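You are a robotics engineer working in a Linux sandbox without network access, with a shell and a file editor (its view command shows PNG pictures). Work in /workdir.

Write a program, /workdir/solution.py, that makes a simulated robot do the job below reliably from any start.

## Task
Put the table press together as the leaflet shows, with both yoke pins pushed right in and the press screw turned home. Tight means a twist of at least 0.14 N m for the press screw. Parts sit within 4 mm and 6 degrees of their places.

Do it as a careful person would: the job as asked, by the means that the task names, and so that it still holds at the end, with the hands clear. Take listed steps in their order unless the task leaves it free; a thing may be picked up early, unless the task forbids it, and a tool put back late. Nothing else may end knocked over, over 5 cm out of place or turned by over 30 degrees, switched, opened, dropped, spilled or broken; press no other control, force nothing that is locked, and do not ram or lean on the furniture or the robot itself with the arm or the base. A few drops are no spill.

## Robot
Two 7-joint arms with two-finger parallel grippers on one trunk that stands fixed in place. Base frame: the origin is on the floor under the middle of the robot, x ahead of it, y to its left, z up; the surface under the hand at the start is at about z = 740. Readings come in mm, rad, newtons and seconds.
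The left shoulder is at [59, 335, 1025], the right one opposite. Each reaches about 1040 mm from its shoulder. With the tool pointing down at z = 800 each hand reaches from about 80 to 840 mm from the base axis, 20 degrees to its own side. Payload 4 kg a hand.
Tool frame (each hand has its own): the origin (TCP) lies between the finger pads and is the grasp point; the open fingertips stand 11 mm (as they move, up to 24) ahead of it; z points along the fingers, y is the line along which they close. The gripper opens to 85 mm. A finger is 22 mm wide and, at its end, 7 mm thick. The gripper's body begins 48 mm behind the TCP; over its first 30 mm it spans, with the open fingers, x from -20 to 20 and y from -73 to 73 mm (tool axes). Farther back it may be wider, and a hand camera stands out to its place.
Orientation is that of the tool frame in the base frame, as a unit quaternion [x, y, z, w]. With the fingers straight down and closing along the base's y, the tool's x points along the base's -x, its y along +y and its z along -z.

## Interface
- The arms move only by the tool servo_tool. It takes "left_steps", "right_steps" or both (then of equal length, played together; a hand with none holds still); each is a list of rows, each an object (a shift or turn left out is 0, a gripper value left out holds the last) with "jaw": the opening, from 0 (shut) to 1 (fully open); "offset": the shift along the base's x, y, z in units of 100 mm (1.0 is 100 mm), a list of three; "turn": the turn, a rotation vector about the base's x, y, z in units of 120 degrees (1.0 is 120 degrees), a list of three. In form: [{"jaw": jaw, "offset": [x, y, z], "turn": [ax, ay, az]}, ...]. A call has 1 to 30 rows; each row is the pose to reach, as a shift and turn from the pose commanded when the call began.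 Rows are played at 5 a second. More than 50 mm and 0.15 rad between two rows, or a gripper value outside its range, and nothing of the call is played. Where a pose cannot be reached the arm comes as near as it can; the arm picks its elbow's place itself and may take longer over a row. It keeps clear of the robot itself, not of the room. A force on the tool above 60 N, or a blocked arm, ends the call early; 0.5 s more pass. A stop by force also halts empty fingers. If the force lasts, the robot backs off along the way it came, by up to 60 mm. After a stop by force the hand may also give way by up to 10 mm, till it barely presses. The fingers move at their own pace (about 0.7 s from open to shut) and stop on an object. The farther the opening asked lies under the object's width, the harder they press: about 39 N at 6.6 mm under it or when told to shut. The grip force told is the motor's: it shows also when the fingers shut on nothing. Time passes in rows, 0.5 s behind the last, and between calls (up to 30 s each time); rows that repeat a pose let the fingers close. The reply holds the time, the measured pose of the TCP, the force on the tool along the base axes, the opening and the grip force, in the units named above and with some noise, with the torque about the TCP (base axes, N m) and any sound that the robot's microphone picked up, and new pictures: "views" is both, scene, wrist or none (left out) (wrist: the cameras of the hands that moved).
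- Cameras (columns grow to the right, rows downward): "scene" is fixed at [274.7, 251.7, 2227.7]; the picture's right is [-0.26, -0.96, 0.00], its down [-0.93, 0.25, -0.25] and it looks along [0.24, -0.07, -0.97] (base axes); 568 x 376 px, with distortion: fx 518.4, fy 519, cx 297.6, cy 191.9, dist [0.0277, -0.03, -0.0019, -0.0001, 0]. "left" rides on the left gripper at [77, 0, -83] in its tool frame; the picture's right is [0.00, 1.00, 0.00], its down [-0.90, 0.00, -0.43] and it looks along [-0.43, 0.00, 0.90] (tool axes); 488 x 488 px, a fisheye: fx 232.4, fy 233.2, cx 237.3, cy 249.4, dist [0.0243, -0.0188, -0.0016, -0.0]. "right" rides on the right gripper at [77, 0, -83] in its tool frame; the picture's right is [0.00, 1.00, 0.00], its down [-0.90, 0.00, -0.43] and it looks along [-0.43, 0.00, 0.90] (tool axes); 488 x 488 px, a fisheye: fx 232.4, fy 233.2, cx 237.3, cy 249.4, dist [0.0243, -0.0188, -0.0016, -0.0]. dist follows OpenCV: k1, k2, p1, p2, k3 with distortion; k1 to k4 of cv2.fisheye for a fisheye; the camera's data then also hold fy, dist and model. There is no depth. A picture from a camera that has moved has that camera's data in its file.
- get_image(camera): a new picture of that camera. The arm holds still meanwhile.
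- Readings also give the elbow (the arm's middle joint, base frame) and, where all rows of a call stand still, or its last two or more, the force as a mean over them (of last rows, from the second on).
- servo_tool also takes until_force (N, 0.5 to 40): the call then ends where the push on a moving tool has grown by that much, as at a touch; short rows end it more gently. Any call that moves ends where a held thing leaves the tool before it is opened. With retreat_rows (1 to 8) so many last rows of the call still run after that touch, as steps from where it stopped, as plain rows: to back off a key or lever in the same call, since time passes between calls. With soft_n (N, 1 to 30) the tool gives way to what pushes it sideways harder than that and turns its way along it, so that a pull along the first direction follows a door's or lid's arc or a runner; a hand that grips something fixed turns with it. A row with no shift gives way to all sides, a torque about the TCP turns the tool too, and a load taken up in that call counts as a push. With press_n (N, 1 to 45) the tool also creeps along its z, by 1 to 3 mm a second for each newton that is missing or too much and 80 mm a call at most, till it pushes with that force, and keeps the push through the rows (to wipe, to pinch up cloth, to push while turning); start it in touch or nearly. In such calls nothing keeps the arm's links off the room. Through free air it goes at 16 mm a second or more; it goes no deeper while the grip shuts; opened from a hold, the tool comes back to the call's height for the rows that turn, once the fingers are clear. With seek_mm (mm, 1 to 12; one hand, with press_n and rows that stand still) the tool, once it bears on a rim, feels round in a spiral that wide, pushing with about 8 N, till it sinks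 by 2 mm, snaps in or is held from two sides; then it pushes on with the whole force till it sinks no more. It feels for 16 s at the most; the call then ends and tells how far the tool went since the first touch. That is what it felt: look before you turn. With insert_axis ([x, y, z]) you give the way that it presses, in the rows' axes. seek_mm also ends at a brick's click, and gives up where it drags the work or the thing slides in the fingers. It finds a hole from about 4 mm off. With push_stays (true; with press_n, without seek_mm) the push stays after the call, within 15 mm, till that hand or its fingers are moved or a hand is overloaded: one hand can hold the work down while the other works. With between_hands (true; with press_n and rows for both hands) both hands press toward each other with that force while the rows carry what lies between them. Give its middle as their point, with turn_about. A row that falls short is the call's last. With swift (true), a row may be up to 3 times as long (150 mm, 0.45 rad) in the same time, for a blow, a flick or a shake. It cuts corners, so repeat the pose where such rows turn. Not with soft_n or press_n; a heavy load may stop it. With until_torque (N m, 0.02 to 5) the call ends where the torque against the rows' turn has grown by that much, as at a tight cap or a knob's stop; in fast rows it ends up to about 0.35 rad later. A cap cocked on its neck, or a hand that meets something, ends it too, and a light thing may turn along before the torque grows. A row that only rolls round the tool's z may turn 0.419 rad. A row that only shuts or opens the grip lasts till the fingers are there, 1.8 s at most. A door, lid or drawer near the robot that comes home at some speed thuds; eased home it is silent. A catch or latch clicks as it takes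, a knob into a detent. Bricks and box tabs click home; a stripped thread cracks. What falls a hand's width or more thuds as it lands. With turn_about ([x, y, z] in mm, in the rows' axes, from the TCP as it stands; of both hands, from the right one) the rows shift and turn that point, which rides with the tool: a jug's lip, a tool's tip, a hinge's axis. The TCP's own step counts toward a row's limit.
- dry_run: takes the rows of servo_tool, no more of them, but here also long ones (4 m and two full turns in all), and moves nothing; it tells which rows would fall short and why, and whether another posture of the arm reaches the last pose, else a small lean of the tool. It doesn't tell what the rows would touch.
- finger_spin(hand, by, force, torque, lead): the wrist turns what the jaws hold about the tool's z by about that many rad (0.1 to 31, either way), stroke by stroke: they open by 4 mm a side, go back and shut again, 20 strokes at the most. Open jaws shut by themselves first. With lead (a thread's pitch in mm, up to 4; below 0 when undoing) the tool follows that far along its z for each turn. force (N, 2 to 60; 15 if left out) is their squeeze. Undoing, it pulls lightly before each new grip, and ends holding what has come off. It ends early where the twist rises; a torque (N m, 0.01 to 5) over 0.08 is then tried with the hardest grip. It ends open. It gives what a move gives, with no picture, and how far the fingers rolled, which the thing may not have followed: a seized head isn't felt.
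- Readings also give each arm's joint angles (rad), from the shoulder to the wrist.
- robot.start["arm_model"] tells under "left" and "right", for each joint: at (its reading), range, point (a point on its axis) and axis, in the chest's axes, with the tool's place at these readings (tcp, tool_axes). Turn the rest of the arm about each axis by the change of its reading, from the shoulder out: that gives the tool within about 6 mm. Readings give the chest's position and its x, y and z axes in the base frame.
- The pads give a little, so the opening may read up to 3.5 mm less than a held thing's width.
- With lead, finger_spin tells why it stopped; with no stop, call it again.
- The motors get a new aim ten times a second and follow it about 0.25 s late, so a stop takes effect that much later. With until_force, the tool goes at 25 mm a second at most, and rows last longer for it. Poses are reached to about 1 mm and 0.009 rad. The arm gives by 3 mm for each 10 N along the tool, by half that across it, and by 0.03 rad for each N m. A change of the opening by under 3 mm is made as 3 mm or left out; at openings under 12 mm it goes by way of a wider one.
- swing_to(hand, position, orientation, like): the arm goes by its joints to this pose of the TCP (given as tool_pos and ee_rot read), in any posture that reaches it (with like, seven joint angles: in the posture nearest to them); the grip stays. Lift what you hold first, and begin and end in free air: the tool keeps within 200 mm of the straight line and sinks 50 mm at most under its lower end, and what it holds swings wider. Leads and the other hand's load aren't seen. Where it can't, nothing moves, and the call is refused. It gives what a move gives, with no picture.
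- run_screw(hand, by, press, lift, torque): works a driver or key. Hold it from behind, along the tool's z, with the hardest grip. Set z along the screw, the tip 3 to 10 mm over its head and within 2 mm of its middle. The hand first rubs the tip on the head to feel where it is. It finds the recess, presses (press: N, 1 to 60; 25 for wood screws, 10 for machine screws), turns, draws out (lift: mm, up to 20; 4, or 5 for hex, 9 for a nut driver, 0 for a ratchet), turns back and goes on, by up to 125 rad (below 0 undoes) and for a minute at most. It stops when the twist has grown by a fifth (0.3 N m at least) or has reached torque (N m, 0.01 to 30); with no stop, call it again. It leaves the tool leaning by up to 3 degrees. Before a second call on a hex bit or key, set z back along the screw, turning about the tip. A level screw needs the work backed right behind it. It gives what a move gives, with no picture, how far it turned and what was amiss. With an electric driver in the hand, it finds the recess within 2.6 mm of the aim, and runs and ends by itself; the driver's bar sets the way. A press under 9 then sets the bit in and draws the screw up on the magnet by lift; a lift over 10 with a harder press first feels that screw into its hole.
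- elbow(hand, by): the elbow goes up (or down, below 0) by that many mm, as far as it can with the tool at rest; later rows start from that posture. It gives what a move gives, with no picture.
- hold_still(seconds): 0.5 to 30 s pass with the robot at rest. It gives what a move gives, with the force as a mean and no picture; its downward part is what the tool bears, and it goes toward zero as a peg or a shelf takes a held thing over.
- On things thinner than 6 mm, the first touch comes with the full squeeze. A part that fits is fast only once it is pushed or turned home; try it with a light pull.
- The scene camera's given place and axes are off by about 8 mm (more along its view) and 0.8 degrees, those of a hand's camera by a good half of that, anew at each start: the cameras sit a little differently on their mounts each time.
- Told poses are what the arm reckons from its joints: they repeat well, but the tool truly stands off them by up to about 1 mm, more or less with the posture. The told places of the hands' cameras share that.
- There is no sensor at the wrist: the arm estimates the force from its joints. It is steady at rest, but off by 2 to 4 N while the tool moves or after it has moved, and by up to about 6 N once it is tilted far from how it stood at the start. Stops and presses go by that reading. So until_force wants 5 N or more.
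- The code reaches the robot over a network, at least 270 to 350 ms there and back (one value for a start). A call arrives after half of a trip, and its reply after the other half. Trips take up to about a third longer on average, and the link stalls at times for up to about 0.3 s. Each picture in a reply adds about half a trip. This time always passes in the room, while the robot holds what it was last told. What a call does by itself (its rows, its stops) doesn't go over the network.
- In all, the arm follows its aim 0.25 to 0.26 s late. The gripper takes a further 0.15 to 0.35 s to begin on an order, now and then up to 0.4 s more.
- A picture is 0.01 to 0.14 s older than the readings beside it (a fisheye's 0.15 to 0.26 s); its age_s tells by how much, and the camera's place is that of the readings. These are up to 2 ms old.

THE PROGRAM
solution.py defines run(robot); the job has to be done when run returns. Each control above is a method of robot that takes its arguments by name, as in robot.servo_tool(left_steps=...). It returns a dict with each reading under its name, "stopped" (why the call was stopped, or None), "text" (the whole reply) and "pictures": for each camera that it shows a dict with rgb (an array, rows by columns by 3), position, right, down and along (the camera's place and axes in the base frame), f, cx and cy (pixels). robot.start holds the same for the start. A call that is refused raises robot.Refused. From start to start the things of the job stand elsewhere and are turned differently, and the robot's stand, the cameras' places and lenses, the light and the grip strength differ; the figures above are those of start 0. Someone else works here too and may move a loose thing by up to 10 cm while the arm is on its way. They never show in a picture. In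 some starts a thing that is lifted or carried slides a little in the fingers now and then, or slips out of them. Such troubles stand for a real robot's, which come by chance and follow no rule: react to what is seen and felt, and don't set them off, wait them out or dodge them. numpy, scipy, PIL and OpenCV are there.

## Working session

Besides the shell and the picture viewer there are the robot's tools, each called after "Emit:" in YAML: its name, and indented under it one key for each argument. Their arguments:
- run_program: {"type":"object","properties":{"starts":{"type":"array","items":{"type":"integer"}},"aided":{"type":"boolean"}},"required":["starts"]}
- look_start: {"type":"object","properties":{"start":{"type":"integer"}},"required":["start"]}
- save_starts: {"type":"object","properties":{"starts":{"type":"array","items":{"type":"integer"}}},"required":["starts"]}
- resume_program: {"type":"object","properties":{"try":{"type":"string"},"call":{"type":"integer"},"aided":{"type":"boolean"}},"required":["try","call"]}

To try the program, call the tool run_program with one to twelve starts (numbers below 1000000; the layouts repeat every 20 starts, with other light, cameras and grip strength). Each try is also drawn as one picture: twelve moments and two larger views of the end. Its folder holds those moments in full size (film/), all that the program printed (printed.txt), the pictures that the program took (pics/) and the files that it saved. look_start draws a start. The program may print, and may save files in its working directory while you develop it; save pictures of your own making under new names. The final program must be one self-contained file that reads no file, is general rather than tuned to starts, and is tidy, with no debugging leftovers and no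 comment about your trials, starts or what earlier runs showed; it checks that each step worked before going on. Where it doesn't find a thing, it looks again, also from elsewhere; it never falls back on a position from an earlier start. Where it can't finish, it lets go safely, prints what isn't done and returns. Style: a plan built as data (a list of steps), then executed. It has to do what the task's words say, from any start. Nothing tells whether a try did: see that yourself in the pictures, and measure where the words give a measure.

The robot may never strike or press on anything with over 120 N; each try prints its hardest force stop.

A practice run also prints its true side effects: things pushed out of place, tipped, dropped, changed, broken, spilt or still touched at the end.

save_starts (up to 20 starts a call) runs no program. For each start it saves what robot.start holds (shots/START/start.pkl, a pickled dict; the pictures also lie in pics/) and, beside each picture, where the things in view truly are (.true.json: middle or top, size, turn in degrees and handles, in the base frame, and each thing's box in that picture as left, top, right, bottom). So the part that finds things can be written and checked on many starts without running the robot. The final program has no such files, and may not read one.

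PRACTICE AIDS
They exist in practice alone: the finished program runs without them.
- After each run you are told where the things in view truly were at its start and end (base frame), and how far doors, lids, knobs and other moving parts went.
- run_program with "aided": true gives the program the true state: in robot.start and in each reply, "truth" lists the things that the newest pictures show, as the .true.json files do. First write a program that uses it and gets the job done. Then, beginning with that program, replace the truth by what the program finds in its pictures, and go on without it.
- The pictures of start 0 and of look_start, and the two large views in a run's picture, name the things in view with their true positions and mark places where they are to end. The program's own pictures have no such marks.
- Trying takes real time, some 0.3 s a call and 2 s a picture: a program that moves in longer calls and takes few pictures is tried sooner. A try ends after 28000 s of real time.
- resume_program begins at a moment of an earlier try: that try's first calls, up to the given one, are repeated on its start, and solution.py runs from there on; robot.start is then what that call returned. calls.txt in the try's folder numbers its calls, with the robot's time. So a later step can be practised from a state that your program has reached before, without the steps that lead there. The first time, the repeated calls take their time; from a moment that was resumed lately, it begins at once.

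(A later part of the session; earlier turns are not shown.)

```bash
cd /workdir && cat src/70_bench.py src/80_fit.py
```

```text
# ---------------------------------------------------------------- the bench

COUNTS = {STAVE: 12, YOKE: 1, HOOP: 1, PLATE: 1, PIN: 2, BLOCK: 1, SCREW: 1}
TABLE_AROUND_BASE = ((-150.0, 400.0), (-570.0, 590.0))
LOW_THINGS = box(flat(600, 100, TABLE), 2000, 2000, 0, PLATE_HEIGHT)
UNSEEN = box(flat(600, 100, TABLE), 2000, 2000, 0, YOKE_STAND_TOP - TABLE)
LEAFLET = [box(shift(500, 300), 190, 330, BELOW_FLOOR, 90), box(shift(500, 300), 100, 330, BELOW_FLOOR, 200)]
TOURS = [[(-40, 230, 90), (220, 170, 90), (220, 440, 90), (-40, 440, 90)],
         [(60, 460, 150), (280, 330, 150), (250, 60, 150), (40, 200, 150), (-80, 100, 30)]]


class Bench:
    """The two hands and what is known of the table."""

    def __init__(self, robot):
        self.robot = robot
        self.hands = self.left, self.right = Hand(robot, "left"), Hand(robot, "right")
        self.base, self.press = None, []
        self.loose, self.fitted, self.fixtures = [], [], []
        self.filled = set()
        self.busy = self.right

    def solids(self, without=None):
        """All that stands on the table. Until the tall yoke is found, it may stand anywhere."""
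        parts = [part for part in self.loose + self.fitted if part is not without]
        unseen = [] if any(part.kind is YOKE for part in self.loose + self.fitted) or YOKE in self.carried() else [UNSEEN]
        return self.press + self.fixtures + unseen + [solid for part in parts for solid in part.solids + part.fixture]

    def carried(self):
        return [hand.load.kind for hand in self.hands if hand.load]

    def travel(self, hand, goal, opening=None):
        """A part is carried low; an empty hand keeps above things that may have been moved."""
        hand.travel(goal, self.solids() + [TABLE_TOP if hand.load else LOW_THINGS], opening)

    def park(self, hand):
        if gap(hand.pose, hand.rest)[0] > 10:
            self.travel(hand, hand.rest)

    def use(self, hand):
        """Makes room for this hand."""
        self.park(self.right if hand is self.left else self.left)
        self.busy = hand
        return hand

    def nearer(self, point):
        return min(self.hands, key=lambda hand: length((point - hand.chain.shoulder)[:2]))

    def views(self, hand, stations):
        """Pictures from those of these poses that the hand can take."""
        pictures = []
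        for station in stations:
            while clearance(apply(station, hand.points()), self.solids()) < TRAVEL_MARGIN:
                station = hand.eased(shift(z=15) @ station)
            if hand.posture(station) is not None:
                self.travel(self.use(hand), station)
                pictures.append(hand.look())
        return pictures

    def of_kind(self, kind):
        return [part for part in self.loose if part.kind is kind]

    def missing(self, kind):
        return COUNTS[kind] - sum(part.kind is kind for part in self.loose + self.fitted)

    def forget(self, part):
        self.loose.remove(part)
        self.fixtures += part.fixture

    def has_room_for(self, part):
        """Whether a part can be where it seems to be, given all else that is known."""
        others = [other for other in self.loose + self.fitted if {part.kind, other.kind} != {SCREW, BLOCK}]
        solids = self.press + [solid for other in others for solid in other.solids]
        if not part.fixture:
            solids += self.fixtures + [solid for other in others for solid in other.fixture]
        return clearance((part.points + part.middle) / 2, solids) > 0

    def take_stock(self, views, area, kinds):
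        """Notes anew what stands in an area of the table."""
        table = np.array(TABLE_AROUND_BASE) + self.base[:2, 3:]
        area = np.clip(area, table[:, :1], table[:, 1:])
        self.loose = [part for part in self.loose if part.kind not in kinds or
                      not ((area[:, 0] < part.middle[:2]) & (part.middle[:2] < area[:, 1])).all()]
        for kind in kinds:
            if views and self.missing(kind) > 0:
                for part in kind.find(views, area):
                    if self.missing(kind) > 0 and self.has_room_for(part):
                        self.loose.append(part)
                        trace("  found", kind.name, part.pose[:3, 3].round(), part.pose[:3, 2])  # DEV

    def tour(self, hand, stations, kinds):
        """Looks over this hand's side of the table."""
        x, y = self.base[:2, 3]
        views = self.views(hand, [hand.viewpoint(np.array([x + dx, y + hand.side * dy, TABLE]), hand.side * yaw, 400,
                                                 off_axis=20) for dx, dy, yaw in stations])
        self.take_stock(views, (WORK_AREA[0], sorted((y - hand.side * 70, y + hand.side * 900))), kinds)

    def look_around(self, point, kinds, reach=170.0):
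        """Looks closely at one place, from three sides."""
        hand = self.nearer(point)
        ahead = heading(hand.outward(point))
        views = self.views(hand, [hand.viewpoint(point, ahead + hand.side * yaw, 270, off_axis=18) for yaw in (60, 150, 240)])
        self.take_stock(views, point[:2, None] + [-reach, reach], kinds)

    def search(self, kind):
        """Looks over the table, first in the usual way and then from elsewhere, till such a part is found."""
        for stations, hand in itertools.product(TOURS, self.hands):
            if not self.of_kind(kind):
                self.tour(hand, stations, [kind])
        if not self.of_kind(kind):
            raise Failed(f"no {kind.name} is to be seen")


def find_base(bench):
    """Finds the press base, and by it the true places of both hand cameras."""
    for hand in bench.hands:
        hand.swing(hand.rest)
    near = None
    for hand in bench.hands:
        bench.use(hand)
        for x, y in ((480, 150), (650, 150), (480, -100), (480, 400)):
            if near is None:
                views = bench.views(hand, [hand.viewpoint(np.array([x, y, FLOOR_TOP]), 0, 340, off_axis=20)])
                near = spot_base(views) if views else None
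        if near is None:
            raise Failed("the press base is nowhere to be seen")
        views, base = [], None
        for yaw, distance, tilt in ((0, 190, 0), (0, 200, 25), (90, 180, 0), (180, 190, 0), (135, 230, 0), (45, 230, 0)):
            station = hand.viewpoint(near, hand.side * yaw, distance, tilt * turn(Z, hand.side * yaw)[:2, 0])
            hand.travel(station, [TABLE_TOP] if views else [UNSEEN])
            views.append(hand.look())
            base = calibrate(views, near) if len(views) >= 4 else None
            if base is not None:
                break
        if base is None:
            raise Failed(f"the {hand.name} camera does not make out the slots of the base")
        balance_white(views, base)
        hand.base = bench.base = base
        near = base[:3, 3]
    bench.press = [solid.moved(bench.base) for solid in BASE_SOLIDS + LEAFLET]


def survey(bench):
    for hand in (bench.right, bench.left):
        bench.tour(hand, TOURS[0], list(COUNTS))
    bench.search(YOKE)


# ---------------------------------------------------------------- choosing a grip

@dataclass(eq=False)
class Seat:
    """Where a part belongs, in the frame of the press base."""
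    home: np.ndarray
    way: np.ndarray             # the direction in which it goes in
    depth: float                # from the mouth to home
    hover: float                # how far before the mouth it is brought
    pitch: float                # between the places that are tried at the mouth
    turns: list                 # the turns of the part that suit as well
    push: float = 12.0

    def out(self, base, distance):
        """The shift that draws a part so far out of home."""
        return shift(*(base[:3, :3] @ self.way * -distance))


@dataclass
class Job:
    part: Part
    seat: Seat
    hand: Hand
    hold: Hold
    take: np.ndarray            # the part's turn for picking it up, among its like ones
    put: np.ndarray             # and for putting it in

    @property
    def grip(self):
        return self.part.pose @ self.take @ self.hold.tool

    @property
    def home(self):
        return self.hand.base @ self.seat.home @ self.put

    @property
    def hover(self):
        return self.seat.out(self.hand.base, self.seat.depth + self.seat.hover) @ self.home

    def workable(self, bench, joints):
        """Whether the arm can carry the part to its seat from these joint angles over the part."""
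        points = np.vstack([hand_points(round(self.hold.width)), apply(inverse(self.hold.tool), self.part.kind.points)])
        return joints is not None and self.hand.route(backed_off(self.grip), joints, self.hover @ self.hold.tool,
                                                      bench.solids(self.part) + [TABLE_TOP], points, TRAVEL_STEP) is not None


def backed_off(tool, share=1.0):
    """The pose from which open fingers come to a grip, and to which they leave it."""
    return shift(z=25 * share) @ tool @ shift(z=-25 * share)


def effort(hand, hold, tools, solids, support):
    """How awkward it is for an open hand to pass through these poses; infinite if it cannot."""
    if any(hand.chain.strain(tool) > 0 for tool in tools):
        return np.inf
    points, room = hand_points(round(hold.opening)), 10.0
    if clearance(apply(tools[0], points), support, 2.0) < 0.7:
        return np.inf
    for tool in tools:
        room = clearance(apply(tool, points), solids, room)
        if room < 2.5:
            return np.inf
    return hand.awkwardness(tools[0]) + 0.4 * angle_between(tools[0][:3, 2], -Z) + 60 / (room - 1.5)


def best_take(part, hand, hold, solids):
    options = [(np.inf, 0)]
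    for k, like in enumerate(part.kind.alike):
        tool = part.pose @ like @ hold.tool
        if angle_between(tool[:3, 2], -Z) < 55:
            tools = [tool, backed_off(tool, 0.4), backed_off(tool)]
            options.append((effort(hand, hold, tools, solids, part.fixture + [TABLE_TOP]), k))
    return min(options)


def best_put(seat, hand, hold, solids):
    options = [(np.inf, 0)]
    for k, like in enumerate(seat.turns):
        tool = hand.base @ seat.home @ like @ hold.tool
        if angle_between(tool[:3, 2], -Z) < 95:
            tools = [tool, backed_off(tool), *(seat.out(hand.base, d) @ tool for d in (seat.depth, seat.depth + seat.hover))]
            options.append((effort(hand, hold, tools, solids, []), k))
    return min(options)


def choose_job(bench, parts, seats):
    """Shares out the seats among the parts, each with a hand and a hold, and tells which to do first."""
    ways = list(itertools.product(bench.hands, parts[0].kind.holds))
    around = [bench.solids(without=part) + part.solids for part in parts]
    takes = np.array([[best_take(part, *way, solids) for way in ways] for part, solids in zip(parts, around)])
    usable, solids = np.isfinite(takes[..., 0]).any(0), bench.solids()
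    puts = np.array([[best_put(seat, *way, solids) if use else (np.inf, 0) for way, use in zip(ways, usable)]
                     for seat in seats])
    takes[..., 0] += [[hold.cost + 0.02 * length((part.middle - hand.chain.shoulder)[:2]) for hand, hold in ways]
                      for part in parts]
    while True:
        costs = takes[:, None, :, 0] + puts[None, :, :, 0]
        pairs = [(i, j, costs[i, j].argmin()) for i, j in zip(*linear_sum_assignment(costs.min(-1).clip(None, 1e5)))]
        pairs = [pair for pair in pairs if np.isfinite(costs[pair])]
        if not pairs:
            return None
        i, j, k = max(pairs, key=lambda p: (ways[p[2]][1].cost >= 100, ways[p[2]][0] is bench.busy, parts[p[0]].middle[0]))
        job = Job(parts[i], seats[j], *ways[k], parts[i].kind.alike[int(takes[i, k, 1])], seats[j].turns[int(puts[j, k, 1])])
        joints = job.hand.posture(job.grip)
        if joints is None:
            takes[i, k, 0] = np.inf
        elif job.hand.posture(job.home @ job.hold.tool) is None or not job.workable(bench, joints):
            puts[j, k, 0] = np.inf
        else:
            trace("JOB", job.part.kind.name, job.hand.name, len(pairs), "cost", round(costs[i, j, k]), "w", job.hold.width, "take", where(job.part.pose @ job.take @ job.hold.tool), "put", where(job.hand.base @ job.seat.home @ job.put @ job.hold.tool))  # DEV
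            return job


# ---------------------------------------------------------------- picking up and putting in

@dataclass
class Load:
    """A part in the fingers."""
    kind: Kind
    held: np.ndarray            # its pose in the tool frame
    width: float
    job: Job
    origin: np.ndarray          # where it was picked up


def refit(views, kind, guess, spread, hidden_by=(), axes=HERE, **options):
    """Fits a part's pose with the spread given in other axes, which ride with the part."""
    to_part = inverse(guess) @ axes
    screens = [solid.moved(inverse(guess)) for solid in hidden_by]

    def model(eye):
        eye = apply(to_part, eye)
        return moved(inverse(to_part), unhidden(eye, kind.outline(eye), screens))

    fit = fit_outline(views, model, axes, spread, kind.tint, **options)
    return Fit(fit.pose @ inverse(to_part), fit.share, fit.count)


def pick_up(bench, job):
    hand, hold, part = bench.use(job.hand), job.hold, job.part
    TAG[0] = "pre " + part.kind.name  # DEV
    bench.travel(hand, backed_off(job.grip), hold.opening)
    if not job.workable(bench, hand.joints):
        hand.unwind(hand.pose, hand.points())
        bench.travel(hand, backed_off(job.grip))
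    fit = refit([hand.look()], part.kind, part.pose, (3, 3, 0, 0, 0, 2), axes=pose(part.middle), reaches=(7, 4, 2.5, 1.5))
    note("pre", fit, part.pose)  # DEV
    if fit.share < 0.35:
        bench.forget(part)
        bench.look_around(part.middle, [part.kind])
        raise Failed(f"the {part.kind.name} is not where it was")
    lying = fit.pose @ job.take
    tool = lying @ hold.tool
    hand.move(backed_off(tool, 0.6), tool, step=12, until_force=10)
    trace("  at", (inverse(tool) @ hand.pose)[:3, 3], hand.force)  # DEV
    if gap(hand.pose, tool)[0] < 4:
        hand.set_opening(0)
    if abs(hand.opening - hold.width) > 3.5:
        width = hand.opening
        hand.set_opening(hold.opening)
        hand.move(backed_off(tool))
        bench.forget(part)
        bench.look_around(part.middle, [part.kind])
        raise Failed(f"the fingers missed the {part.kind.name}: they stand {width} mm apart")
    bench.forget(part)
    drift = inverse(hand.pose) @ tool
    hand.load = Load(part.kind, shift(drift[0, 3], 0, drift[2, 3]) @ inverse(hold.tool), hand.opening, job, lying)
    outward = unit((part.middle - bench.base[:3, 3]) * (1, 1, 0))
    under_pan = max(0.0, PAN_RADIUS + 6 - np.linalg.norm((part.points - bench.base[:3, 3])[:, :2], axis=1).min())
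    if under_pan > 0:
        hand.move(shift(z=4) @ hand.pose, shift(*(under_pan * outward + 5 * Z)) @ hand.pose, step=5)
    rise = max([TABLE + 10] + [solid.bounds[1, 2] for solid in part.fixture]) + 8 - part.points[:, 2].min()
    hand.move(shift(z=rise) @ hand.pose, step=12)


def look_at_load(hand, view):
    """Notes how the part really sits in the fingers."""
    load = hand.load
    pads = shift(z=fingertip(load.width) - 12)
    fit = refit([view], load.kind, load.held, (2, 0.3, 1.5, 0.3, 2, 0.4), axes=pads, carried=True, reaches=(7, 4, 2.5, 1.5))
    note("held", fit, load.held)  # DEV
    if fit.share > 0.45:
        load.held = fit.pose


def look_at_base(bench, hand, view):
    """The base as this picture shows it, which takes out the arm's small errors in this posture."""
    solids = [solid for part in bench.fitted + [Part(hand.load.kind, hand.pose @ hand.load.held)] for solid in part.solids]
    screens = [Solid(inverse(hand.base) @ solid.pose, tuple(np.array(solid.half) + 2)) for solid in solids]
    fit = fit_outline([view], lambda eye: unhidden(eye, FLOOR_OUTLINE, screens), hand.base, (2, 2, 2, 0.5, 0.5, 0.5), bright_red)
    note("base", fit, hand.base)  # DEV
    return fit.pose if fit.share > 0.4 and fit.count > 40 else hand.base


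def spiral(pitch, count):
    """So many points of a honeycomb, from its middle outward."""
    points = [pitch * np.array([i + j / 2, j * 0.866]) for i, j in itertools.product(range(-6, 7), repeat=2)]
    return sorted(points, key=lambda p: (round(length(p), 1), heading(p)))[:count]


def feel_in(hand, seat, home, count):
    """Tries at the mouth, here and there, till the part goes in; then pushes it home."""
    across = frame((0, 0, 0), X + Y, hand.base[:3, :3] @ seat.way)[:3, :3]

    def tool_at(offset, depth):
        return shift(*(across @ (*offset, depth - seat.depth))) @ home @ inverse(hand.load.held)

    def depth_now():
        return seat.depth + (hand.at - tool_at((0, 0), seat.depth)[:3, 3]) @ across[:, 2]

    def along(distance):
        return shift(*(across[:, 2] * distance)) @ hand.pose

    rim = 0.0
    hand.move(tool_at((0, 0), -seat.hover), tool_at((0, 0), -12), step=25)
    for n, offset in enumerate(spiral(seat.pitch, count)):
        hand.move(tool_at(offset, rim - 4))
        hand.move(tool_at(offset, rim + 8), step=2.5, until_force=6)
        first = depth_now()
        if first > rim + 5:
            hand.move(along(seat.depth + 4 - first), step=3, until_force=seat.push, soft_n=3)
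            trace(f"  peck {n} {offset} {first:.1f} then {depth_now():.1f}/{seat.depth}", hand.force, (inverse(home) @ hand.pose @ hand.load.held)[:3, 3])  # DEV
            if depth_now() > seat.depth - 3:
                return True
        else:  # DEV
            trace(f"  peck {n} {offset} {first:.1f}")  # DEV
        if n == 0 and first < rim + 5:
            rim = min(first - 1.5, 0.0)
        hand.move(along(rim - 4 - depth_now()), step=5)
    hand.move(along(-seat.hover - depth_now()), step=10)
    return False


def let_go(hand):
    """Opens the fingers and draws them off. Returns the part where it was left."""
    load, hand.load = hand.load, None
    part = Part(load.kind, hand.pose @ load.held)
    hand.set_opening(load.job.hold.opening - 2)
    hand.move(backed_off(hand.pose), step=15)
    return part


def put_in(bench, job):
    hand, seat = job.hand, job.seat
    for count in (19, 37):
        home = job.home
        TAG[0] = "held " + job.part.kind.name  # DEV
        bench.travel(hand, job.hover @ inverse(hand.load.held))
        view = hand.look()
        trace('  hover', hand.force, hand.reply[hand.name + '_grasp_force'], hand.opening, hand.joints)  # DEV
        look_at_load(hand, view)
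        if job.part.kind is STAVE:
            home[:2, 3] = apply(look_at_base(bench, hand, view), seat.home[:3, 3] * (1, 1, 0))[:2]
        if feel_in(hand, seat, home, count):
            return let_go(hand)
    raise Failed(f"the {job.part.kind.name} does not go into its place")


def put_back(bench, hand):
    """Sets a part down where it was picked up."""
    load = hand.load
    seat = Seat(inverse(hand.base) @ load.origin, -Z, 24.0 if load.job.part.fixture else 8.0, 25.0, 1.5, [HERE], 8.0)
    bench.travel(hand, seat.out(hand.base, seat.depth + seat.hover) @ load.origin @ inverse(load.held))
    if not feel_in(hand, seat, load.origin, 7):
        hand.move(load.origin @ inverse(load.held), step=3, until_force=8)
    bench.loose.append(Part(load.kind, let_go(hand).pose, load.job.part.fixture))


def seen_in_place(bench, hand, part, seat):
    """How far short of home pictures show a part; None if they do not show it."""
    axes = frame(part.middle, X + Y, -hand.base[:3, :3] @ seat.way)
    TAG[0] = "placed " + part.kind.name  # DEV
    fit = refit([hand.look()], part.kind, part.pose, (1, 1, 3, 1, 1, 2), bench.solids(), axes, reaches=(6, 4, 2.5, 1.5))
    note("placed", fit, part.pose)  # DEV
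    return (fit.pose[:3, 3] - part.pose[:3, 3]) @ axes[:3, 2] if fit.share > 0.3 else None


def fit_part(bench, kind, seats):
    """Brings one part of this kind into one of these seats."""
    seats = [seat for seat in seats if seat not in bench.filled]
    bench.search(kind)
    if kind is SCREW:
        TAG[0] = "around screw"  # DEV
        bench.look_around(bench.of_kind(kind)[0].middle, [BLOCK, SCREW])
        bench.search(kind)
    job = choose_job(bench, bench.of_kind(kind), seats)
    if job is None:
        raise Failed(f"no hand can bring the {kind.name} to its place")
    pick_up(bench, job)
    put_in(bench, job)
    part = Part(kind, job.home)
    if kind is SCREW:
        part = Part(kind, shift(z=NUT_TOP + THREAD_LENGTH - SHAFT_LENGTH - part.pose[2, 3]) @ part.pose)
    seen_in_place(bench, job.hand, part, job.seat)
    bench.fitted.append(part)
    bench.filled.add(job.seat)
```

```bash
cd /workdir && cat src/85_screw.py src/90_plan.py dev/devtools.py dev/off.py dev/sumr.py dev/build.sh dev/embed.py dev/ed.py dev/t_plan.py
```

```text
# ---------------------------------------------------------------- turning the screw

NUT_TOP = TABLE + 207.0
THREAD_LENGTH = 9.0
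TIGHT = 0.3                     # N m, twice what is asked for


def twist(hand):
    hand.call("hold_still", seconds=1.0)
    return hand.moment[2]


def spin(hand, centre, angle, step, **options):
    """Turns the upright hand about a point, clockwise as seen from above."""
    yaw = yaw_and_lean(hand.pose)[0]
    angles = np.linspace(0, angle, int(np.ceil(abs(angle) / step)) + 1)[1:]
    return hand.play([tool_pose(centre, yaw - a) for a in angles], **options)


def grip_hub(hand, centre):
    """Shuts the fingers on the hub, with the tommy bar between them and the wrist wound back."""
    for _ in range(3):
        hand.set_opening(0)
        if abs(hand.opening - 2 * HUB_RADIUS) < 3:
            return
        trace("  grip", hand.opening)  # DEV
        hand.set_opening(FULL_OPENING)
        spin(hand, centre, -70 if hand.side * hand.joints[6] > -0.7 else 70, 15)
    raise Failed("the fingers find no hold on the screw")


def tighten(hand, centre):
    """Turns on slowly till the twist is high, and lets go. Returns the twist that the screw bore."""
    if not spin(hand, centre, 50, 2, until_torque=TIGHT + 0.2):
        trace("    tighten free")  # DEV
        return 0.0
    spin(hand, centre, 2, 1)
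    borne = twist(hand)
    hand.set_opening(FULL_OPENING)
    free = twist(hand)
    trace(f"    tighten {where(hand.pose)} {borne:.2f} open {free:.2f}")  # DEV
    return borne - free


def turn_home(bench):
    """Turns the screw by its hub, a quarter turn at a time, till it is tight on the nut."""
    screw = bench.fitted[-1]
    hand = bench.use(bench.nearer(screw.middle))
    centre = np.array([*hand.base[:2, 3], NUT_TOP + SCREW_LENGTH - SHAFT_LENGTH + 4])
    wound_back = heading(hand.outward(centre)) + hand.side * 165 + 45
    TAG[0] = "turn"  # DEV
    bench.travel(hand, tool_pose(centre + 55 * Z, wound_back + wrap(heading(screw.pose[:3, 0]) - wound_back, 180)), FULL_OPENING)
    hand.look()  # DEV
    hand.move(shift(z=-55) @ hand.pose, step=12, until_force=10)
    for _ in range(45):
        if hand.side * hand.joints[6] > 0.4:
            hand.set_opening(FULL_OPENING)
            spin(hand, centre, -180, 15)
            hand.look()  # DEV
        if hand.opening > 3 * HUB_RADIUS:
            grip_hub(hand, centre)
        stopped = spin(hand, (*centre[:2], hand.at[2]), 90, 11.5, press_n=6, until_torque=TIGHT)
        trace(f"  stroke {hand.opening} {where(hand.pose)} now {hand.moment[2]:.2f}", hand.force, hand.joints[6], str(stopped)[:20])  # DEV
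        if stopped and tighten(hand, (*centre[:2], hand.at[2])) > TIGHT:
            hand.look()  # DEV
            hand.move(shift(z=55) @ hand.pose, step=15)
            hand.look()  # DEV
            return
    hand.set_opening(FULL_OPENING)
    raise Failed("the screw does not come tight")


# ---------------------------------------------------------------- the plan

def upright(height):
    return shift(z=height - FLOOR_TOP)


SLOT_DEPTH, PIN_HOLE = 21.6, TABLE + 46.0
STAVE_TOP = FLOOR_TOP - SLOT_DEPTH + STAVE_LENGTH
HOOP_TOP = STAVE_TOP + 3.3

SLOTS = [Seat(spin @ shift(y=SLOT_RADIUS) @ upright(STAVE_TOP), -Z, SLOT_DEPTH, 90, 1.4, spins(180), 10) for spin in spins(30)]
ON_STAVES = [Seat(upright(HOOP_TOP), -Z, 16, 30, 3.0, spins(30), 10)]
ON_FLOOR = [Seat(HERE, -Z, HOOP_TOP - FLOOR_TOP, 25, 2.5, spins(15), 10)]
SOCKETS = [Seat(upright(NUT_TOP), -Z, SOCKET_TOP + YOKE_HEIGHT - NUT_TOP, 25, 1.8, spins(180))]
PIN_HOLES = [Seat(upright(PIN_HOLE) @ frame((-SOCKET_HALF[0], side * SOCKET_Y, 0), Z, X), X, PIN_LENGTH, 20, 1.3, spins(10), 15)
             for side in (1, -1)]
NUT = [Seat(upright(NUT_TOP - 22), -Z, 22, 25, 1.3, spins(15), 8)]


@dataclass
class Step:
    name: str
    action: Callable
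    arguments: tuple = ()
    tries: int = 5


PLAN = [
    Step("find the base", find_base, tries=2),
    Step("look over the table", survey, tries=2),
    *[Step(f"stand stave {n} in a slot", fit_part, (STAVE, SLOTS)) for n in range(1, 13)],
    Step("put the hoop over the staves", fit_part, (HOOP, ON_STAVES)),
    Step("put the pressing plate inside", fit_part, (PLATE, ON_FLOOR)),
    Step("stand the yoke in its sockets", fit_part, (YOKE, SOCKETS)),
    *[Step(f"push pin {n} right in", fit_part, (PIN, PIN_HOLES)) for n in (1, 2)],
    Step("put the press screw into the nut", fit_part, (SCREW, NUT)),
    Step("turn the press screw home", turn_home, tries=3),
]


def free_hands(bench):
    """Sets down what a hand still holds."""
    for hand in bench.hands:
        if hand.load:
            try:
                if hand.opening > hand.load.width - 5:
                    put_back(bench, hand)
                else:
                    load, hand.load = hand.load, None
                    trace("SLIP", load.kind.name, where(hand.pose), "from", load.origin[:3, 3], hand.reply["text"][-300:]); TAG[0] = "slip"  # DEV
                    hand.look()  # DEV
                    bench.look_around(np.array([*hand.at[:2], TABLE]), [load.kind])
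            except (Failed, bench.robot.Refused) as trouble:
                print(f"freeing the {hand.name} hand: {trouble}")
            hand.load = None


def carry_out(bench, step):
    for _ in range(step.tries):
        try:
            trace("STEP", step.name, round(bench.busy.reply["t"]), "call", CALLS[0]); checkpoint(bench, step)  # DEV
            step.action(bench, *step.arguments)
            return True
        except (Failed, bench.robot.Refused) as trouble:
            print(f"{step.name}: {trouble}")
            trace("TROUBLE", step.name, trouble)  # DEV
            free_hands(bench)
    return False


def run(robot):
    bench = Bench(robot)
    done = sum(1 for _ in itertools.takewhile(lambda step: carry_out(bench, step), PLAN))
    for hand in bench.hands:
        try:
            bench.park(hand)
        except (Failed, robot.Refused) as trouble:
            print(f"parking the {hand.name} hand: {trouble}")
    print("not done: " + "; ".join(step.name for step in PLAN[done:]) if PLAN[done:] else "the press is assembled")


# ---------------------------------------------------------------- DEV
import pickle, time, traceback
np.set_printoptions(suppress=True, precision=2, linewidth=250)
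LOG, TAG, CALLS, POINTS = [], ["start"], [0], []
_trace = open("trace.txt", "w") if __name__ != "core" else None
QUIET = [False]
def trace(*a):
    if not QUIET[0]: print(*a, file=_trace, flush=True)
_look = Hand.look
def _logged(self):
    v = _look(self)
    pic = self.reply["pictures"][self.name]
    LOG.append(dict(tag=TAG[0], hand=self.name, pic={k: pic[k] for k in pic if k != "rgb"}, rgb=np.asarray(pic["rgb"], np.uint8), tool=self.pose, w=self.opening,
                    t=self.reply["t"], truth={}, q=self.joints))
    return v
Hand.look = _logged
def note(what, fit, guess):
    d = inverse(guess) @ fit.pose
    LOG[-1]["truth"][what] = (guess, fit.pose)
    trace(f"  {what} #{len(LOG) - 1} {fit.share:.2f} {fit.count}", d[:3, 3].round(1), np.degrees(rotvec(d[:3, :3])).round(1))
ALL_SEATS = SLOTS + ON_STAVES + ON_FLOOR + SOCKETS + PIN_HOLES + NUT
def state(bench):
    S = lambda ss: [(s.pose, s.half, s.round) for s in ss]
    P = lambda ps: [(p.kind.name, p.pose, S(p.fixture)) for p in ps]
    return dict(hands={h.name: dict(offset=h.mount.offset, balance=h.mount.balance, base=h.base) for h in bench.hands}, base=bench.base,
                loose=P(bench.loose), fitted=P(bench.fitted), fixtures=S(bench.fixtures), filled=[ALL_SEATS.index(s) for s in bench.filled], busy=bench.busy.name)
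def restore(bench, s):
    S = lambda ss: [Solid(*x) for x in ss]
    K = {k.name: k for k in COUNTS}
    P = lambda ps: [Part(K[n], p, S(f)) for n, p, f in ps]
    for h in bench.hands:
        d = s["hands"][h.name]; h.mount.offset, h.mount.balance, h.base = d["offset"], d["balance"], d["base"]
    bench.base = s["base"]; bench.press = [solid.moved(bench.base) for solid in BASE_SOLIDS + LEAFLET]
    bench.loose, bench.fitted, bench.fixtures = P(s["loose"]), P(s["fitted"]), S(s["fixtures"])
    bench.filled = {ALL_SEATS[i] for i in s["filled"]}; bench.busy = getattr(bench, s["busy"])
BENCH = []
def checkpoint(bench, step):
    BENCH[:] = [bench]
    POINTS.append(dict(step=step.name, call=CALLS[0], state=state(bench)))
def where(p):
    y, l = yaw_and_lean(p)
    return f"{p[:3,3].round()} yaw {y:.0f} lean {l.round()}"
class Counting:
    def __init__(self, robot): self._r = robot; self.start = robot.start; self.Refused = robot.Refused
    def __getattr__(self, name):
        f = getattr(self._r, name)
        def call(**k):
            CALLS[0] += 1
            r = f(**k)
            if r["stopped"] and "asked" not in r["stopped"]: trace("   STOP", name, r["stopped"][:200])
            for line in r["text"].split("\n"):
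                if "sound" in line or "hear" in line or "microphone" in line: trace("   SOUND", line[:200])
            return r
        return call
_run = run
RESUME, SKIP, EXTRA = None, (), None
def run(robot):
    global PLAN
    t0 = time.time()
    PLAN = [s for s in PLAN if not any(w in s.name for w in SKIP)]
    if RESUME:
        CALLS[0] = RESUME["call"]
        PLAN = [Step("restore", lambda b: restore(b, RESUME["state"]))] + PLAN[[s.name for s in PLAN].index(RESUME["step"]):]
    if EXTRA: PLAN.append(Step("extra", EXTRA, tries=1))
    try:
        _run(Counting(robot))
    except Exception:
        traceback.print_exc(); trace("CRASH", traceback.format_exc()[-600:])
    trace("END real", round(time.time() - t0), "cpu", round(time.process_time()))
    pickle.dump(dict(log=LOG, hands=state(BENCH[0])["hands"], points=POINTS, end=state(BENCH[0])), open("log.pkl", "wb"))
import sys; sys.path.insert(0,'/workdir/dev')
from core import *
import core, pickle, time
from mont import mont
np.set_printoptions(suppress=True,precision=2,linewidth=200)
def save(f,im): cv2.imwrite(f,np.ascontiguousarray(np.clip(im,0,255).astype(np.uint8)[:,:,::-1]))
def oldlog(f,M=None):
    M=M or {'left':Mount(),'right':Mount()}; out=[]
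    for e in pickle.load(open(f,'rb')):
        v=View(e['pic'],pose(e['p'],e['R']),e['w'],M[e['hand']]); v.name=e['name']; v.hand=e['hand']; out.append(v)
    return out,M
def draw(view,items,k=3,box=None,g=.8):
    "items: list of (pose, model or outline)"
    im=cv2.resize(255*(view.rgb/255)**g,None,fx=k,fy=k,interpolation=cv2.INTER_CUBIC).clip(0,255).astype(np.uint8); allp=[]
    for i,(p,m) in enumerate(items):
        o=m(apply(inverse(p),view.eye)) if callable(m) else m
        P=apply(p,o[:,:3]); uv=view.project(P); ok=view.shows(P); allp.append(uv)
        for q,s in zip(uv,ok): cv2.circle(im,tuple(int(round(16*((a+.5)*k-.5))) for a in q),20,[(0,255,0),(0,255,255),(255,255,0)][i%3] if s else (255,0,255),-1,cv2.LINE_AA,4)
    if box:
        c=np.vstack(allp); c=((c.min(0)+c.max(0))/2*k).astype(int); h=box*k//2; im=np.pad(im,((h,h),(h,h),(0,0))); c=np.clip(c,0,488*k-1); im=im[c[1]:c[1]+2*h,c[0]:c[0]+2*h]
    return im
def load(run):
    "views of a dev run, all with the final calibration"
    d=pickle.load(open(f'/workdir/runs/{run}/log.pkl','rb'))
    M={h:Mount(d['hands'][h]['offset'],d['hands'][h]['balance']) for h in d['hands']}; out=[]
    for e in d['log']:
        v=View(dict(e['pic'],rgb=e['rgb']),e['tool'],e['w'],M[e['hand']]); v.name=e['tag']; v.hand=e['hand']; v.truth=e['truth']; v.t=e['t']; v.q=e['q']; out.append(v)
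    return out,d['hands']
def sheet(vs,f,cols=5,k=.7):
    save(f,mont([cv2.resize(v.rgb,None,fx=k,fy=k,interpolation=cv2.INTER_AREA if k<1 else cv2.INTER_CUBIC).clip(0,255).astype(np.uint8) for v in vs],cols))
import glob, json
SURVEYS={int(d.split('start')[1])%20:d.split('/')[-1] for d in sorted(glob.glob('/workdir/runs/00[789]_*')) if 'start33' not in d}
def truth(layout,name):
    d=json.load(open(f'/workdir/shots/{layout%20}/pics/000_scene.true.json'))
    return [t for t in d['things'] if t['name']==name]
"sumr.py NNN : short summary of the traces of a run"
import sys,glob,re
for f in sorted(glob.glob(f'/workdir/runs/{sys.argv[1]}_*/trace.txt'),key=lambda f:int(f.split('start')[1].split('/')[0])):
    L=open(f).read().split('\n'); out=[]; pk={}; kind=None
    for l in L:
        if l.startswith('JOB'): kind=l.split()[1] if l.split()[1]!='press' and l.split()[1]!='pressing' else l.split()[2]; pk.setdefault(kind,[]).append(0)
        if l.startswith('  peck') and kind: pk[kind][-1]+=1
        if re.match(r'TROUBLE|SLIP|CRASH|   SHORT|   STOP|   SOUND|  grip',l): out.append(l[:int(sys.argv[2]) if len(sys.argv)>2 else 170])
    print('==',f.split('/')[-2],' '.join(k+':'+','.join(map(str,v)) for k,v in pk.items()),'swings',sum('SWING' in l for l in L),'strokes',sum('  stroke' in l for l in L),[l.split()[-3:] for l in L if 'tighten [' in l])
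    for l in out[:int(sys.argv[3]) if len(sys.argv)>3 else 8]: print('   ',l.strip())
#!/bin/bash
# build.sh [extra dev file | final]
cd /workdir; cat src/[0-9]*.py dev/devtools.py > dev/core.py
if [ "$1" = final ]; then cat src/[0-9]*.py | grep -v '# DEV$' > solution.py; else cat dev/core.py $1 > solution.py; fi
python3 -m py_compile solution.py
"embed.py run step-name [nth] : prints RESUME literal; the call number goes to stderr"
import sys,pickle,base64,zlib
d=pickle.load(open(f'/workdir/runs/{sys.argv[1]}/log.pkl','rb'))
p=[p for p in d['points'] if sys.argv[2] in p['step']][int(sys.argv[3]) if len(sys.argv)>3 else 0]
print(p['step'],'call',p['call'],file=sys.stderr)
print('RESUME = pickle.loads(__import__("zlib").decompress(__import__("base64").b64decode("%s")))'%base64.b64encode(zlib.compress(pickle.dumps(p))).decode())
def sub(p,a,b):
    p='/workdir/src/'+p if not p.startswith('/') else p
    s=open(p).read(); assert s.count(a)==1,(p,s.count(a),a); open(p,'w').write(s.replace(a,b))
def between(p,a,z,b):
    "replace from the start of a up to the start of z (z None: to the end)"
    p='/workdir/src/'+p if not p.startswith('/') else p
    s=open(p).read(); assert s.count(a)==1,(p,s.count(a),a); i=s.index(a); j=len(s) if z is None else s.index(z,i+1)
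    open(p,'w').write(s[:i]+b+s[j:])
import sys; sys.path.insert(0,'/workdir/dev')
from off import *
class Rb: pass
def bench_of(L):
    f=f'/tmp/bench{L}.pkl'
    r=Rb(); r.start=pickle.load(open(f'/workdir/shots/{L}/start.pkl','rb')); B=Bench(r)
    import os
    if os.path.exists(f): restore(B,pickle.load(open(f,'rb'))); return B
    vs,H=load(SURVEYS[L])
    for h in B.hands: h.base=H[h.name]['base']
    B.base=B.right.base; B.press=[s.moved(B.base) for s in BASE_SOLIDS+LEAFLET]; y=B.base[1,3]
    for h in (B.right,B.left):
        B.take_stock([v for v in vs if v.name=='survey' and v.hand==h.name],(WORK_AREA[0], sorted((y - h.side * 70, y + h.side * 900))),list(COUNTS))
    pickle.dump(state(B),open(f,'wb')); return B
if __name__=='__main__':
  for L in map(int,sys.argv[1:]):
    QUIET[0]=True; t=time.time(); B=bench_of(L); out=[f"{L} t{time.time()-t:.0f} missing { {k.name:B.missing(k) for k in COUNTS if B.missing(k)} }"]
    for st in PLAN:
        if st.action is not fit_part: continue
        kind,seats=st.arguments; t=time.time()
        if not B.of_kind(kind): out.append('\n   NONE '+kind.name); continue
        j=choose_job(B,B.of_kind(kind),[s for s in seats if s not in B.filled])
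        if j is None: out.append('\n   NOJOB '+kind.name); continue
        a=j.part.pose@j.take@j.hold.tool; p=j.hand.base@j.seat.home@j.put@j.hold.tool
        if kind is STAVE: out.append(f"{j.hand.name[0]}{j.hold.cost:.0f}"+(f"({time.time()-t:.0f}s)" if time.time()-t>4 else ""))
        else: out.append(f"| {kind.name[-5:]} {j.hand.name[0]} c{j.hold.cost:.0f} {angle_between(a[:3,2],-Z):.0f}/{angle_between(p[:3,2],-Z):.0f} a{j.hand.awkwardness(a):.0f}/{j.hand.awkwardness(p):.0f} {time.time()-t:.0f}s")
        B.forget(j.part); B.fitted.append(Part(kind,j.hand.base@j.seat.home@j.put)); B.filled.add(j.seat); B.busy=j.hand
    print(*out,flush=True)
```

```bash
cd /workdir && python3 dev/sumr.py 020 230 14; ls runs/020_start48 runs/020_start48/film; cat runs/020_start48/printed.txt
```

```text
== 020_start44 stave:1,1,6,1,1,25,1,1,1,25,1,1 hoop:1 plate:1 yoke:1 pin:0,1 swings 0 strokes 0 []
    STOP servo_tool stopped in row 27 (left hand): the held thing left the tool; the commanded pose is now the measured one
    SOUND heard: thud
    TROUBLE push pin 1 right in the pin slipped out of the left hand
    SLIP pin [426.  94. 949.] yaw 174 lean [  0. -14.] from [ 468.3  -130.14  758.  ] 6.1, -529.8, 1377.0]
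    TROUBLE push pin 2 right in no hand can bring the pin to its place
    TROUBLE push pin 2 right in no hand can bring the pin to its place
    TROUBLE push pin 2 right in no hand can bring the pin to its place
    TROUBLE push pin 2 right in no hand can bring the pin to its place
    TROUBLE push pin 2 right in no hand can bring the pin to its place
== 020_start46 stave:1,1,2,2,1,1,1,3,1,2,1,1 hoop:1 plate:2 yoke:1 pin:1,1 screw:1 swings 0 strokes 0 []
    SOUND heard: thud
    grip 0.0
    grip 0.0
    grip 0.0
    TROUBLE turn the press screw home the fingers find no hold on the screw
    grip 0.0
    grip 0.0
    grip 0.0
    TROUBLE turn the press screw home the fingers find no hold on the screw
    grip 0.0
    grip 0.0
    grip 0.0
    TROUBLE turn the press screw home the fingers find no hold on the screw
== 020_start47 stave:1,1,1,1,1,1,1,0,1,1,4,1 swings 0 strokes 0 []
    STOP servo_tool stopped in row 8 (left hand): the held thing left the tool; the commanded pose is now the measured one
    SOUND heard: thud
    TROUBLE stand stave 8 in a slot the stave slipped out of the left hand
    SLIP stave [ 571.   57. 1000.] yaw 102 lean [-0. -0.] from [511.94 -53.07 846.  ]
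    TROUBLE stand stave 12 in a slot no stave is to be seen
    TROUBLE stand stave 12 in a slot no stave is to be seen
    TROUBLE stand stave 12 in a slot no stave is to be seen
    TROUBLE stand stave 12 in a slot no stave is to be seen
    TROUBLE stand stave 12 in a slot no stave is to be seen
== 020_start48 stave:35,8,1,2,1,2,8,1,1,8,6,1 hoop:1 plate:1 yoke:1 pin:1,48 screw:7 swings 1 strokes 18 []
    TROUBLE turn the press screw home row 1 steps farther than a row can; nothing moved
    TROUBLE turn the press screw home row 1 steps farther than a row can; nothing moved
    TROUBLE turn the press screw home row 1 steps farther than a row can; nothing moved
    STOP servo_tool stopped in row 4 (left hand): the held thing left the tool; the commanded pose is now the measured one
    SHORT left 461 66 stopped in row 4 (left hand): the held thing left the tool; the commanded pose is now the measured one [ 480.  520. 1150.] yaw 60 lean [0. 0.] [ 0.68  0.56  0.36  1.13 -0.19  1.47  0.58]
== 020_start49 stave:1,63,1,0,0,0,0,0 swings 0 strokes 0 []
    TROUBLE stand stave 2 in a slot the stave does not go into its place
    TROUBLE stand stave 3 in a slot the stave is not where it was
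    TROUBLE stand stave 3 in a slot the stave is not where it was
    TROUBLE stand stave 3 in a slot the stave is not where it was
    TROUBLE stand stave 3 in a slot the stave is not where it was
    TROUBLE stand stave 3 in a slot the stave is not where it was
== 020_start50 stave:1,1,2,1,1,1,4,1,1,1,1,6 hoop:0 swings 0 strokes 0 []
    STOP servo_tool stopped in row 14 (left hand): the held thing left the tool; the commanded pose is now the measured one
    TROUBLE put the hoop over the staves the hoop slipped out of the left hand
    SLIP hoop [378. 296. 907.] yaw 121 lean [-0.  0.] from [417.42 543.84 759.  ] : [185.0, -419.9, 1416.0]
    TROUBLE put the hoop over the staves no hoop is to be seen
    TROUBLE put the hoop over the staves no hoop is to be seen
    TROUBLE put the hoop over the staves no hoop is to be seen
    TROUBLE put the hoop over the staves no hoop is to be seen
== 020_start51 stave:1,3,1,1,6,2,2,1,2,0,1,49,0,0,0,0,0 swings 1 strokes 0 []
    TROUBLE stand stave 10 in a slot the stave is not where it was
    STOP servo_tool stopped in row 1 (right hand): the arm was blocked; the commanded pose is now the measured one
    TROUBLE stand stave 12 in a slot the stave is not where it was
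    TROUBLE stand stave 12 in a slot the stave is not where it was
    TROUBLE stand stave 12 in a slot the fingers missed the stave: they stand 25.8 mm apart
    TROUBLE stand stave 12 in a slot the stave is not where it was
    TROUBLE stand stave 12 in a slot the stave is not where it was
== 020_start53 stave:1,1,1,1,2,1,1,1,2,0,1,1,0,0,0,0,0 swings 0 strokes 0 []
    TROUBLE stand stave 10 in a slot the stave is not where it was
    TROUBLE stand stave 12 in a slot the stave is not where it was
    TROUBLE stand stave 12 in a slot the stave is not where it was
    TROUBLE stand stave 12 in a slot the stave is not where it was
    TROUBLE stand stave 12 in a slot the fingers missed the stave: they stand 0.0 mm apart
    TROUBLE stand stave 12 in a slot the stave is not where it was
== 020_start55 stave:1,1,1,1,1,1,1,1,1,0,1,3,0,1 hoop:1 plate:1 yoke:1 pin:2,2 screw:1 swings 1 strokes 24 [['0.97', 'open', '-0.03']]
    TROUBLE stand stave 10 in a slot the stave is not where it was
    TROUBLE stand stave 12 in a slot the stave is not where it was
== 020_start58 stave:1,1,1,1,1,1,1,1,1,1,1,1 hoop:1 plate:1 yoke:2 pin:1,2 screw:0,1 swings 0 strokes 25 [['0.54', 'open', '0.17']]
    TROUBLE put the press screw into the nut the press screw is not where it was
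== 020_start60 stave:1,1,1,1,1,1,1,10,5,1,5,1 hoop:1 plate:2 yoke:1 pin:2,1 screw:1 swings 0 strokes 21 []
    TROUBLE turn the press screw home row 1 steps farther than a row can; nothing moved
    grip 72.1
    TROUBLE turn the press screw home row 1 steps farther than a row can; nothing moved
    grip 72.1
    TROUBLE turn the press screw home row 1 steps farther than a row can; nothing moved
== 020_start63 stave:1,2,1,1,1,1,1,3,1,1,3,1 hoop:0,1 plate:2 yoke:2 pin:1 swings 1 strokes 0 []
    TROUBLE put the hoop over the staves the fingers missed the hoop: they stand 0.0 mm apart
    TROUBLE push pin 2 right in no hand can bring the pin to its place
    TROUBLE push pin 2 right in no hand can bring the pin to its place
    TROUBLE push pin 2 right in no hand can bring the pin to its place
    TROUBLE push pin 2 right in no hand can bring the pin to its place
    TROUBLE push pin 2 right in no hand can bring the pin to its place
runs/020_start48:
calls.txt
film
film.png
log.pkl
pics
printed.txt
solution.py
trace.txt

runs/020_start48/film:
00_0s.png
01_53s.png
02_98s.png
03_161s.png
04_254s.png
05_390s.png
06_538s.png
07_745s.png
08_932s.png
09_1148s.png
10_1341s.png
11_1602s.png
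turn the press screw home: row 1 steps farther than a row can; nothing moved
turn the press screw home: row 1 steps farther than a row can; nothing moved
turn the press screw home: row 1 steps farther than a row can; nothing moved
not done: turn the press screw home
```

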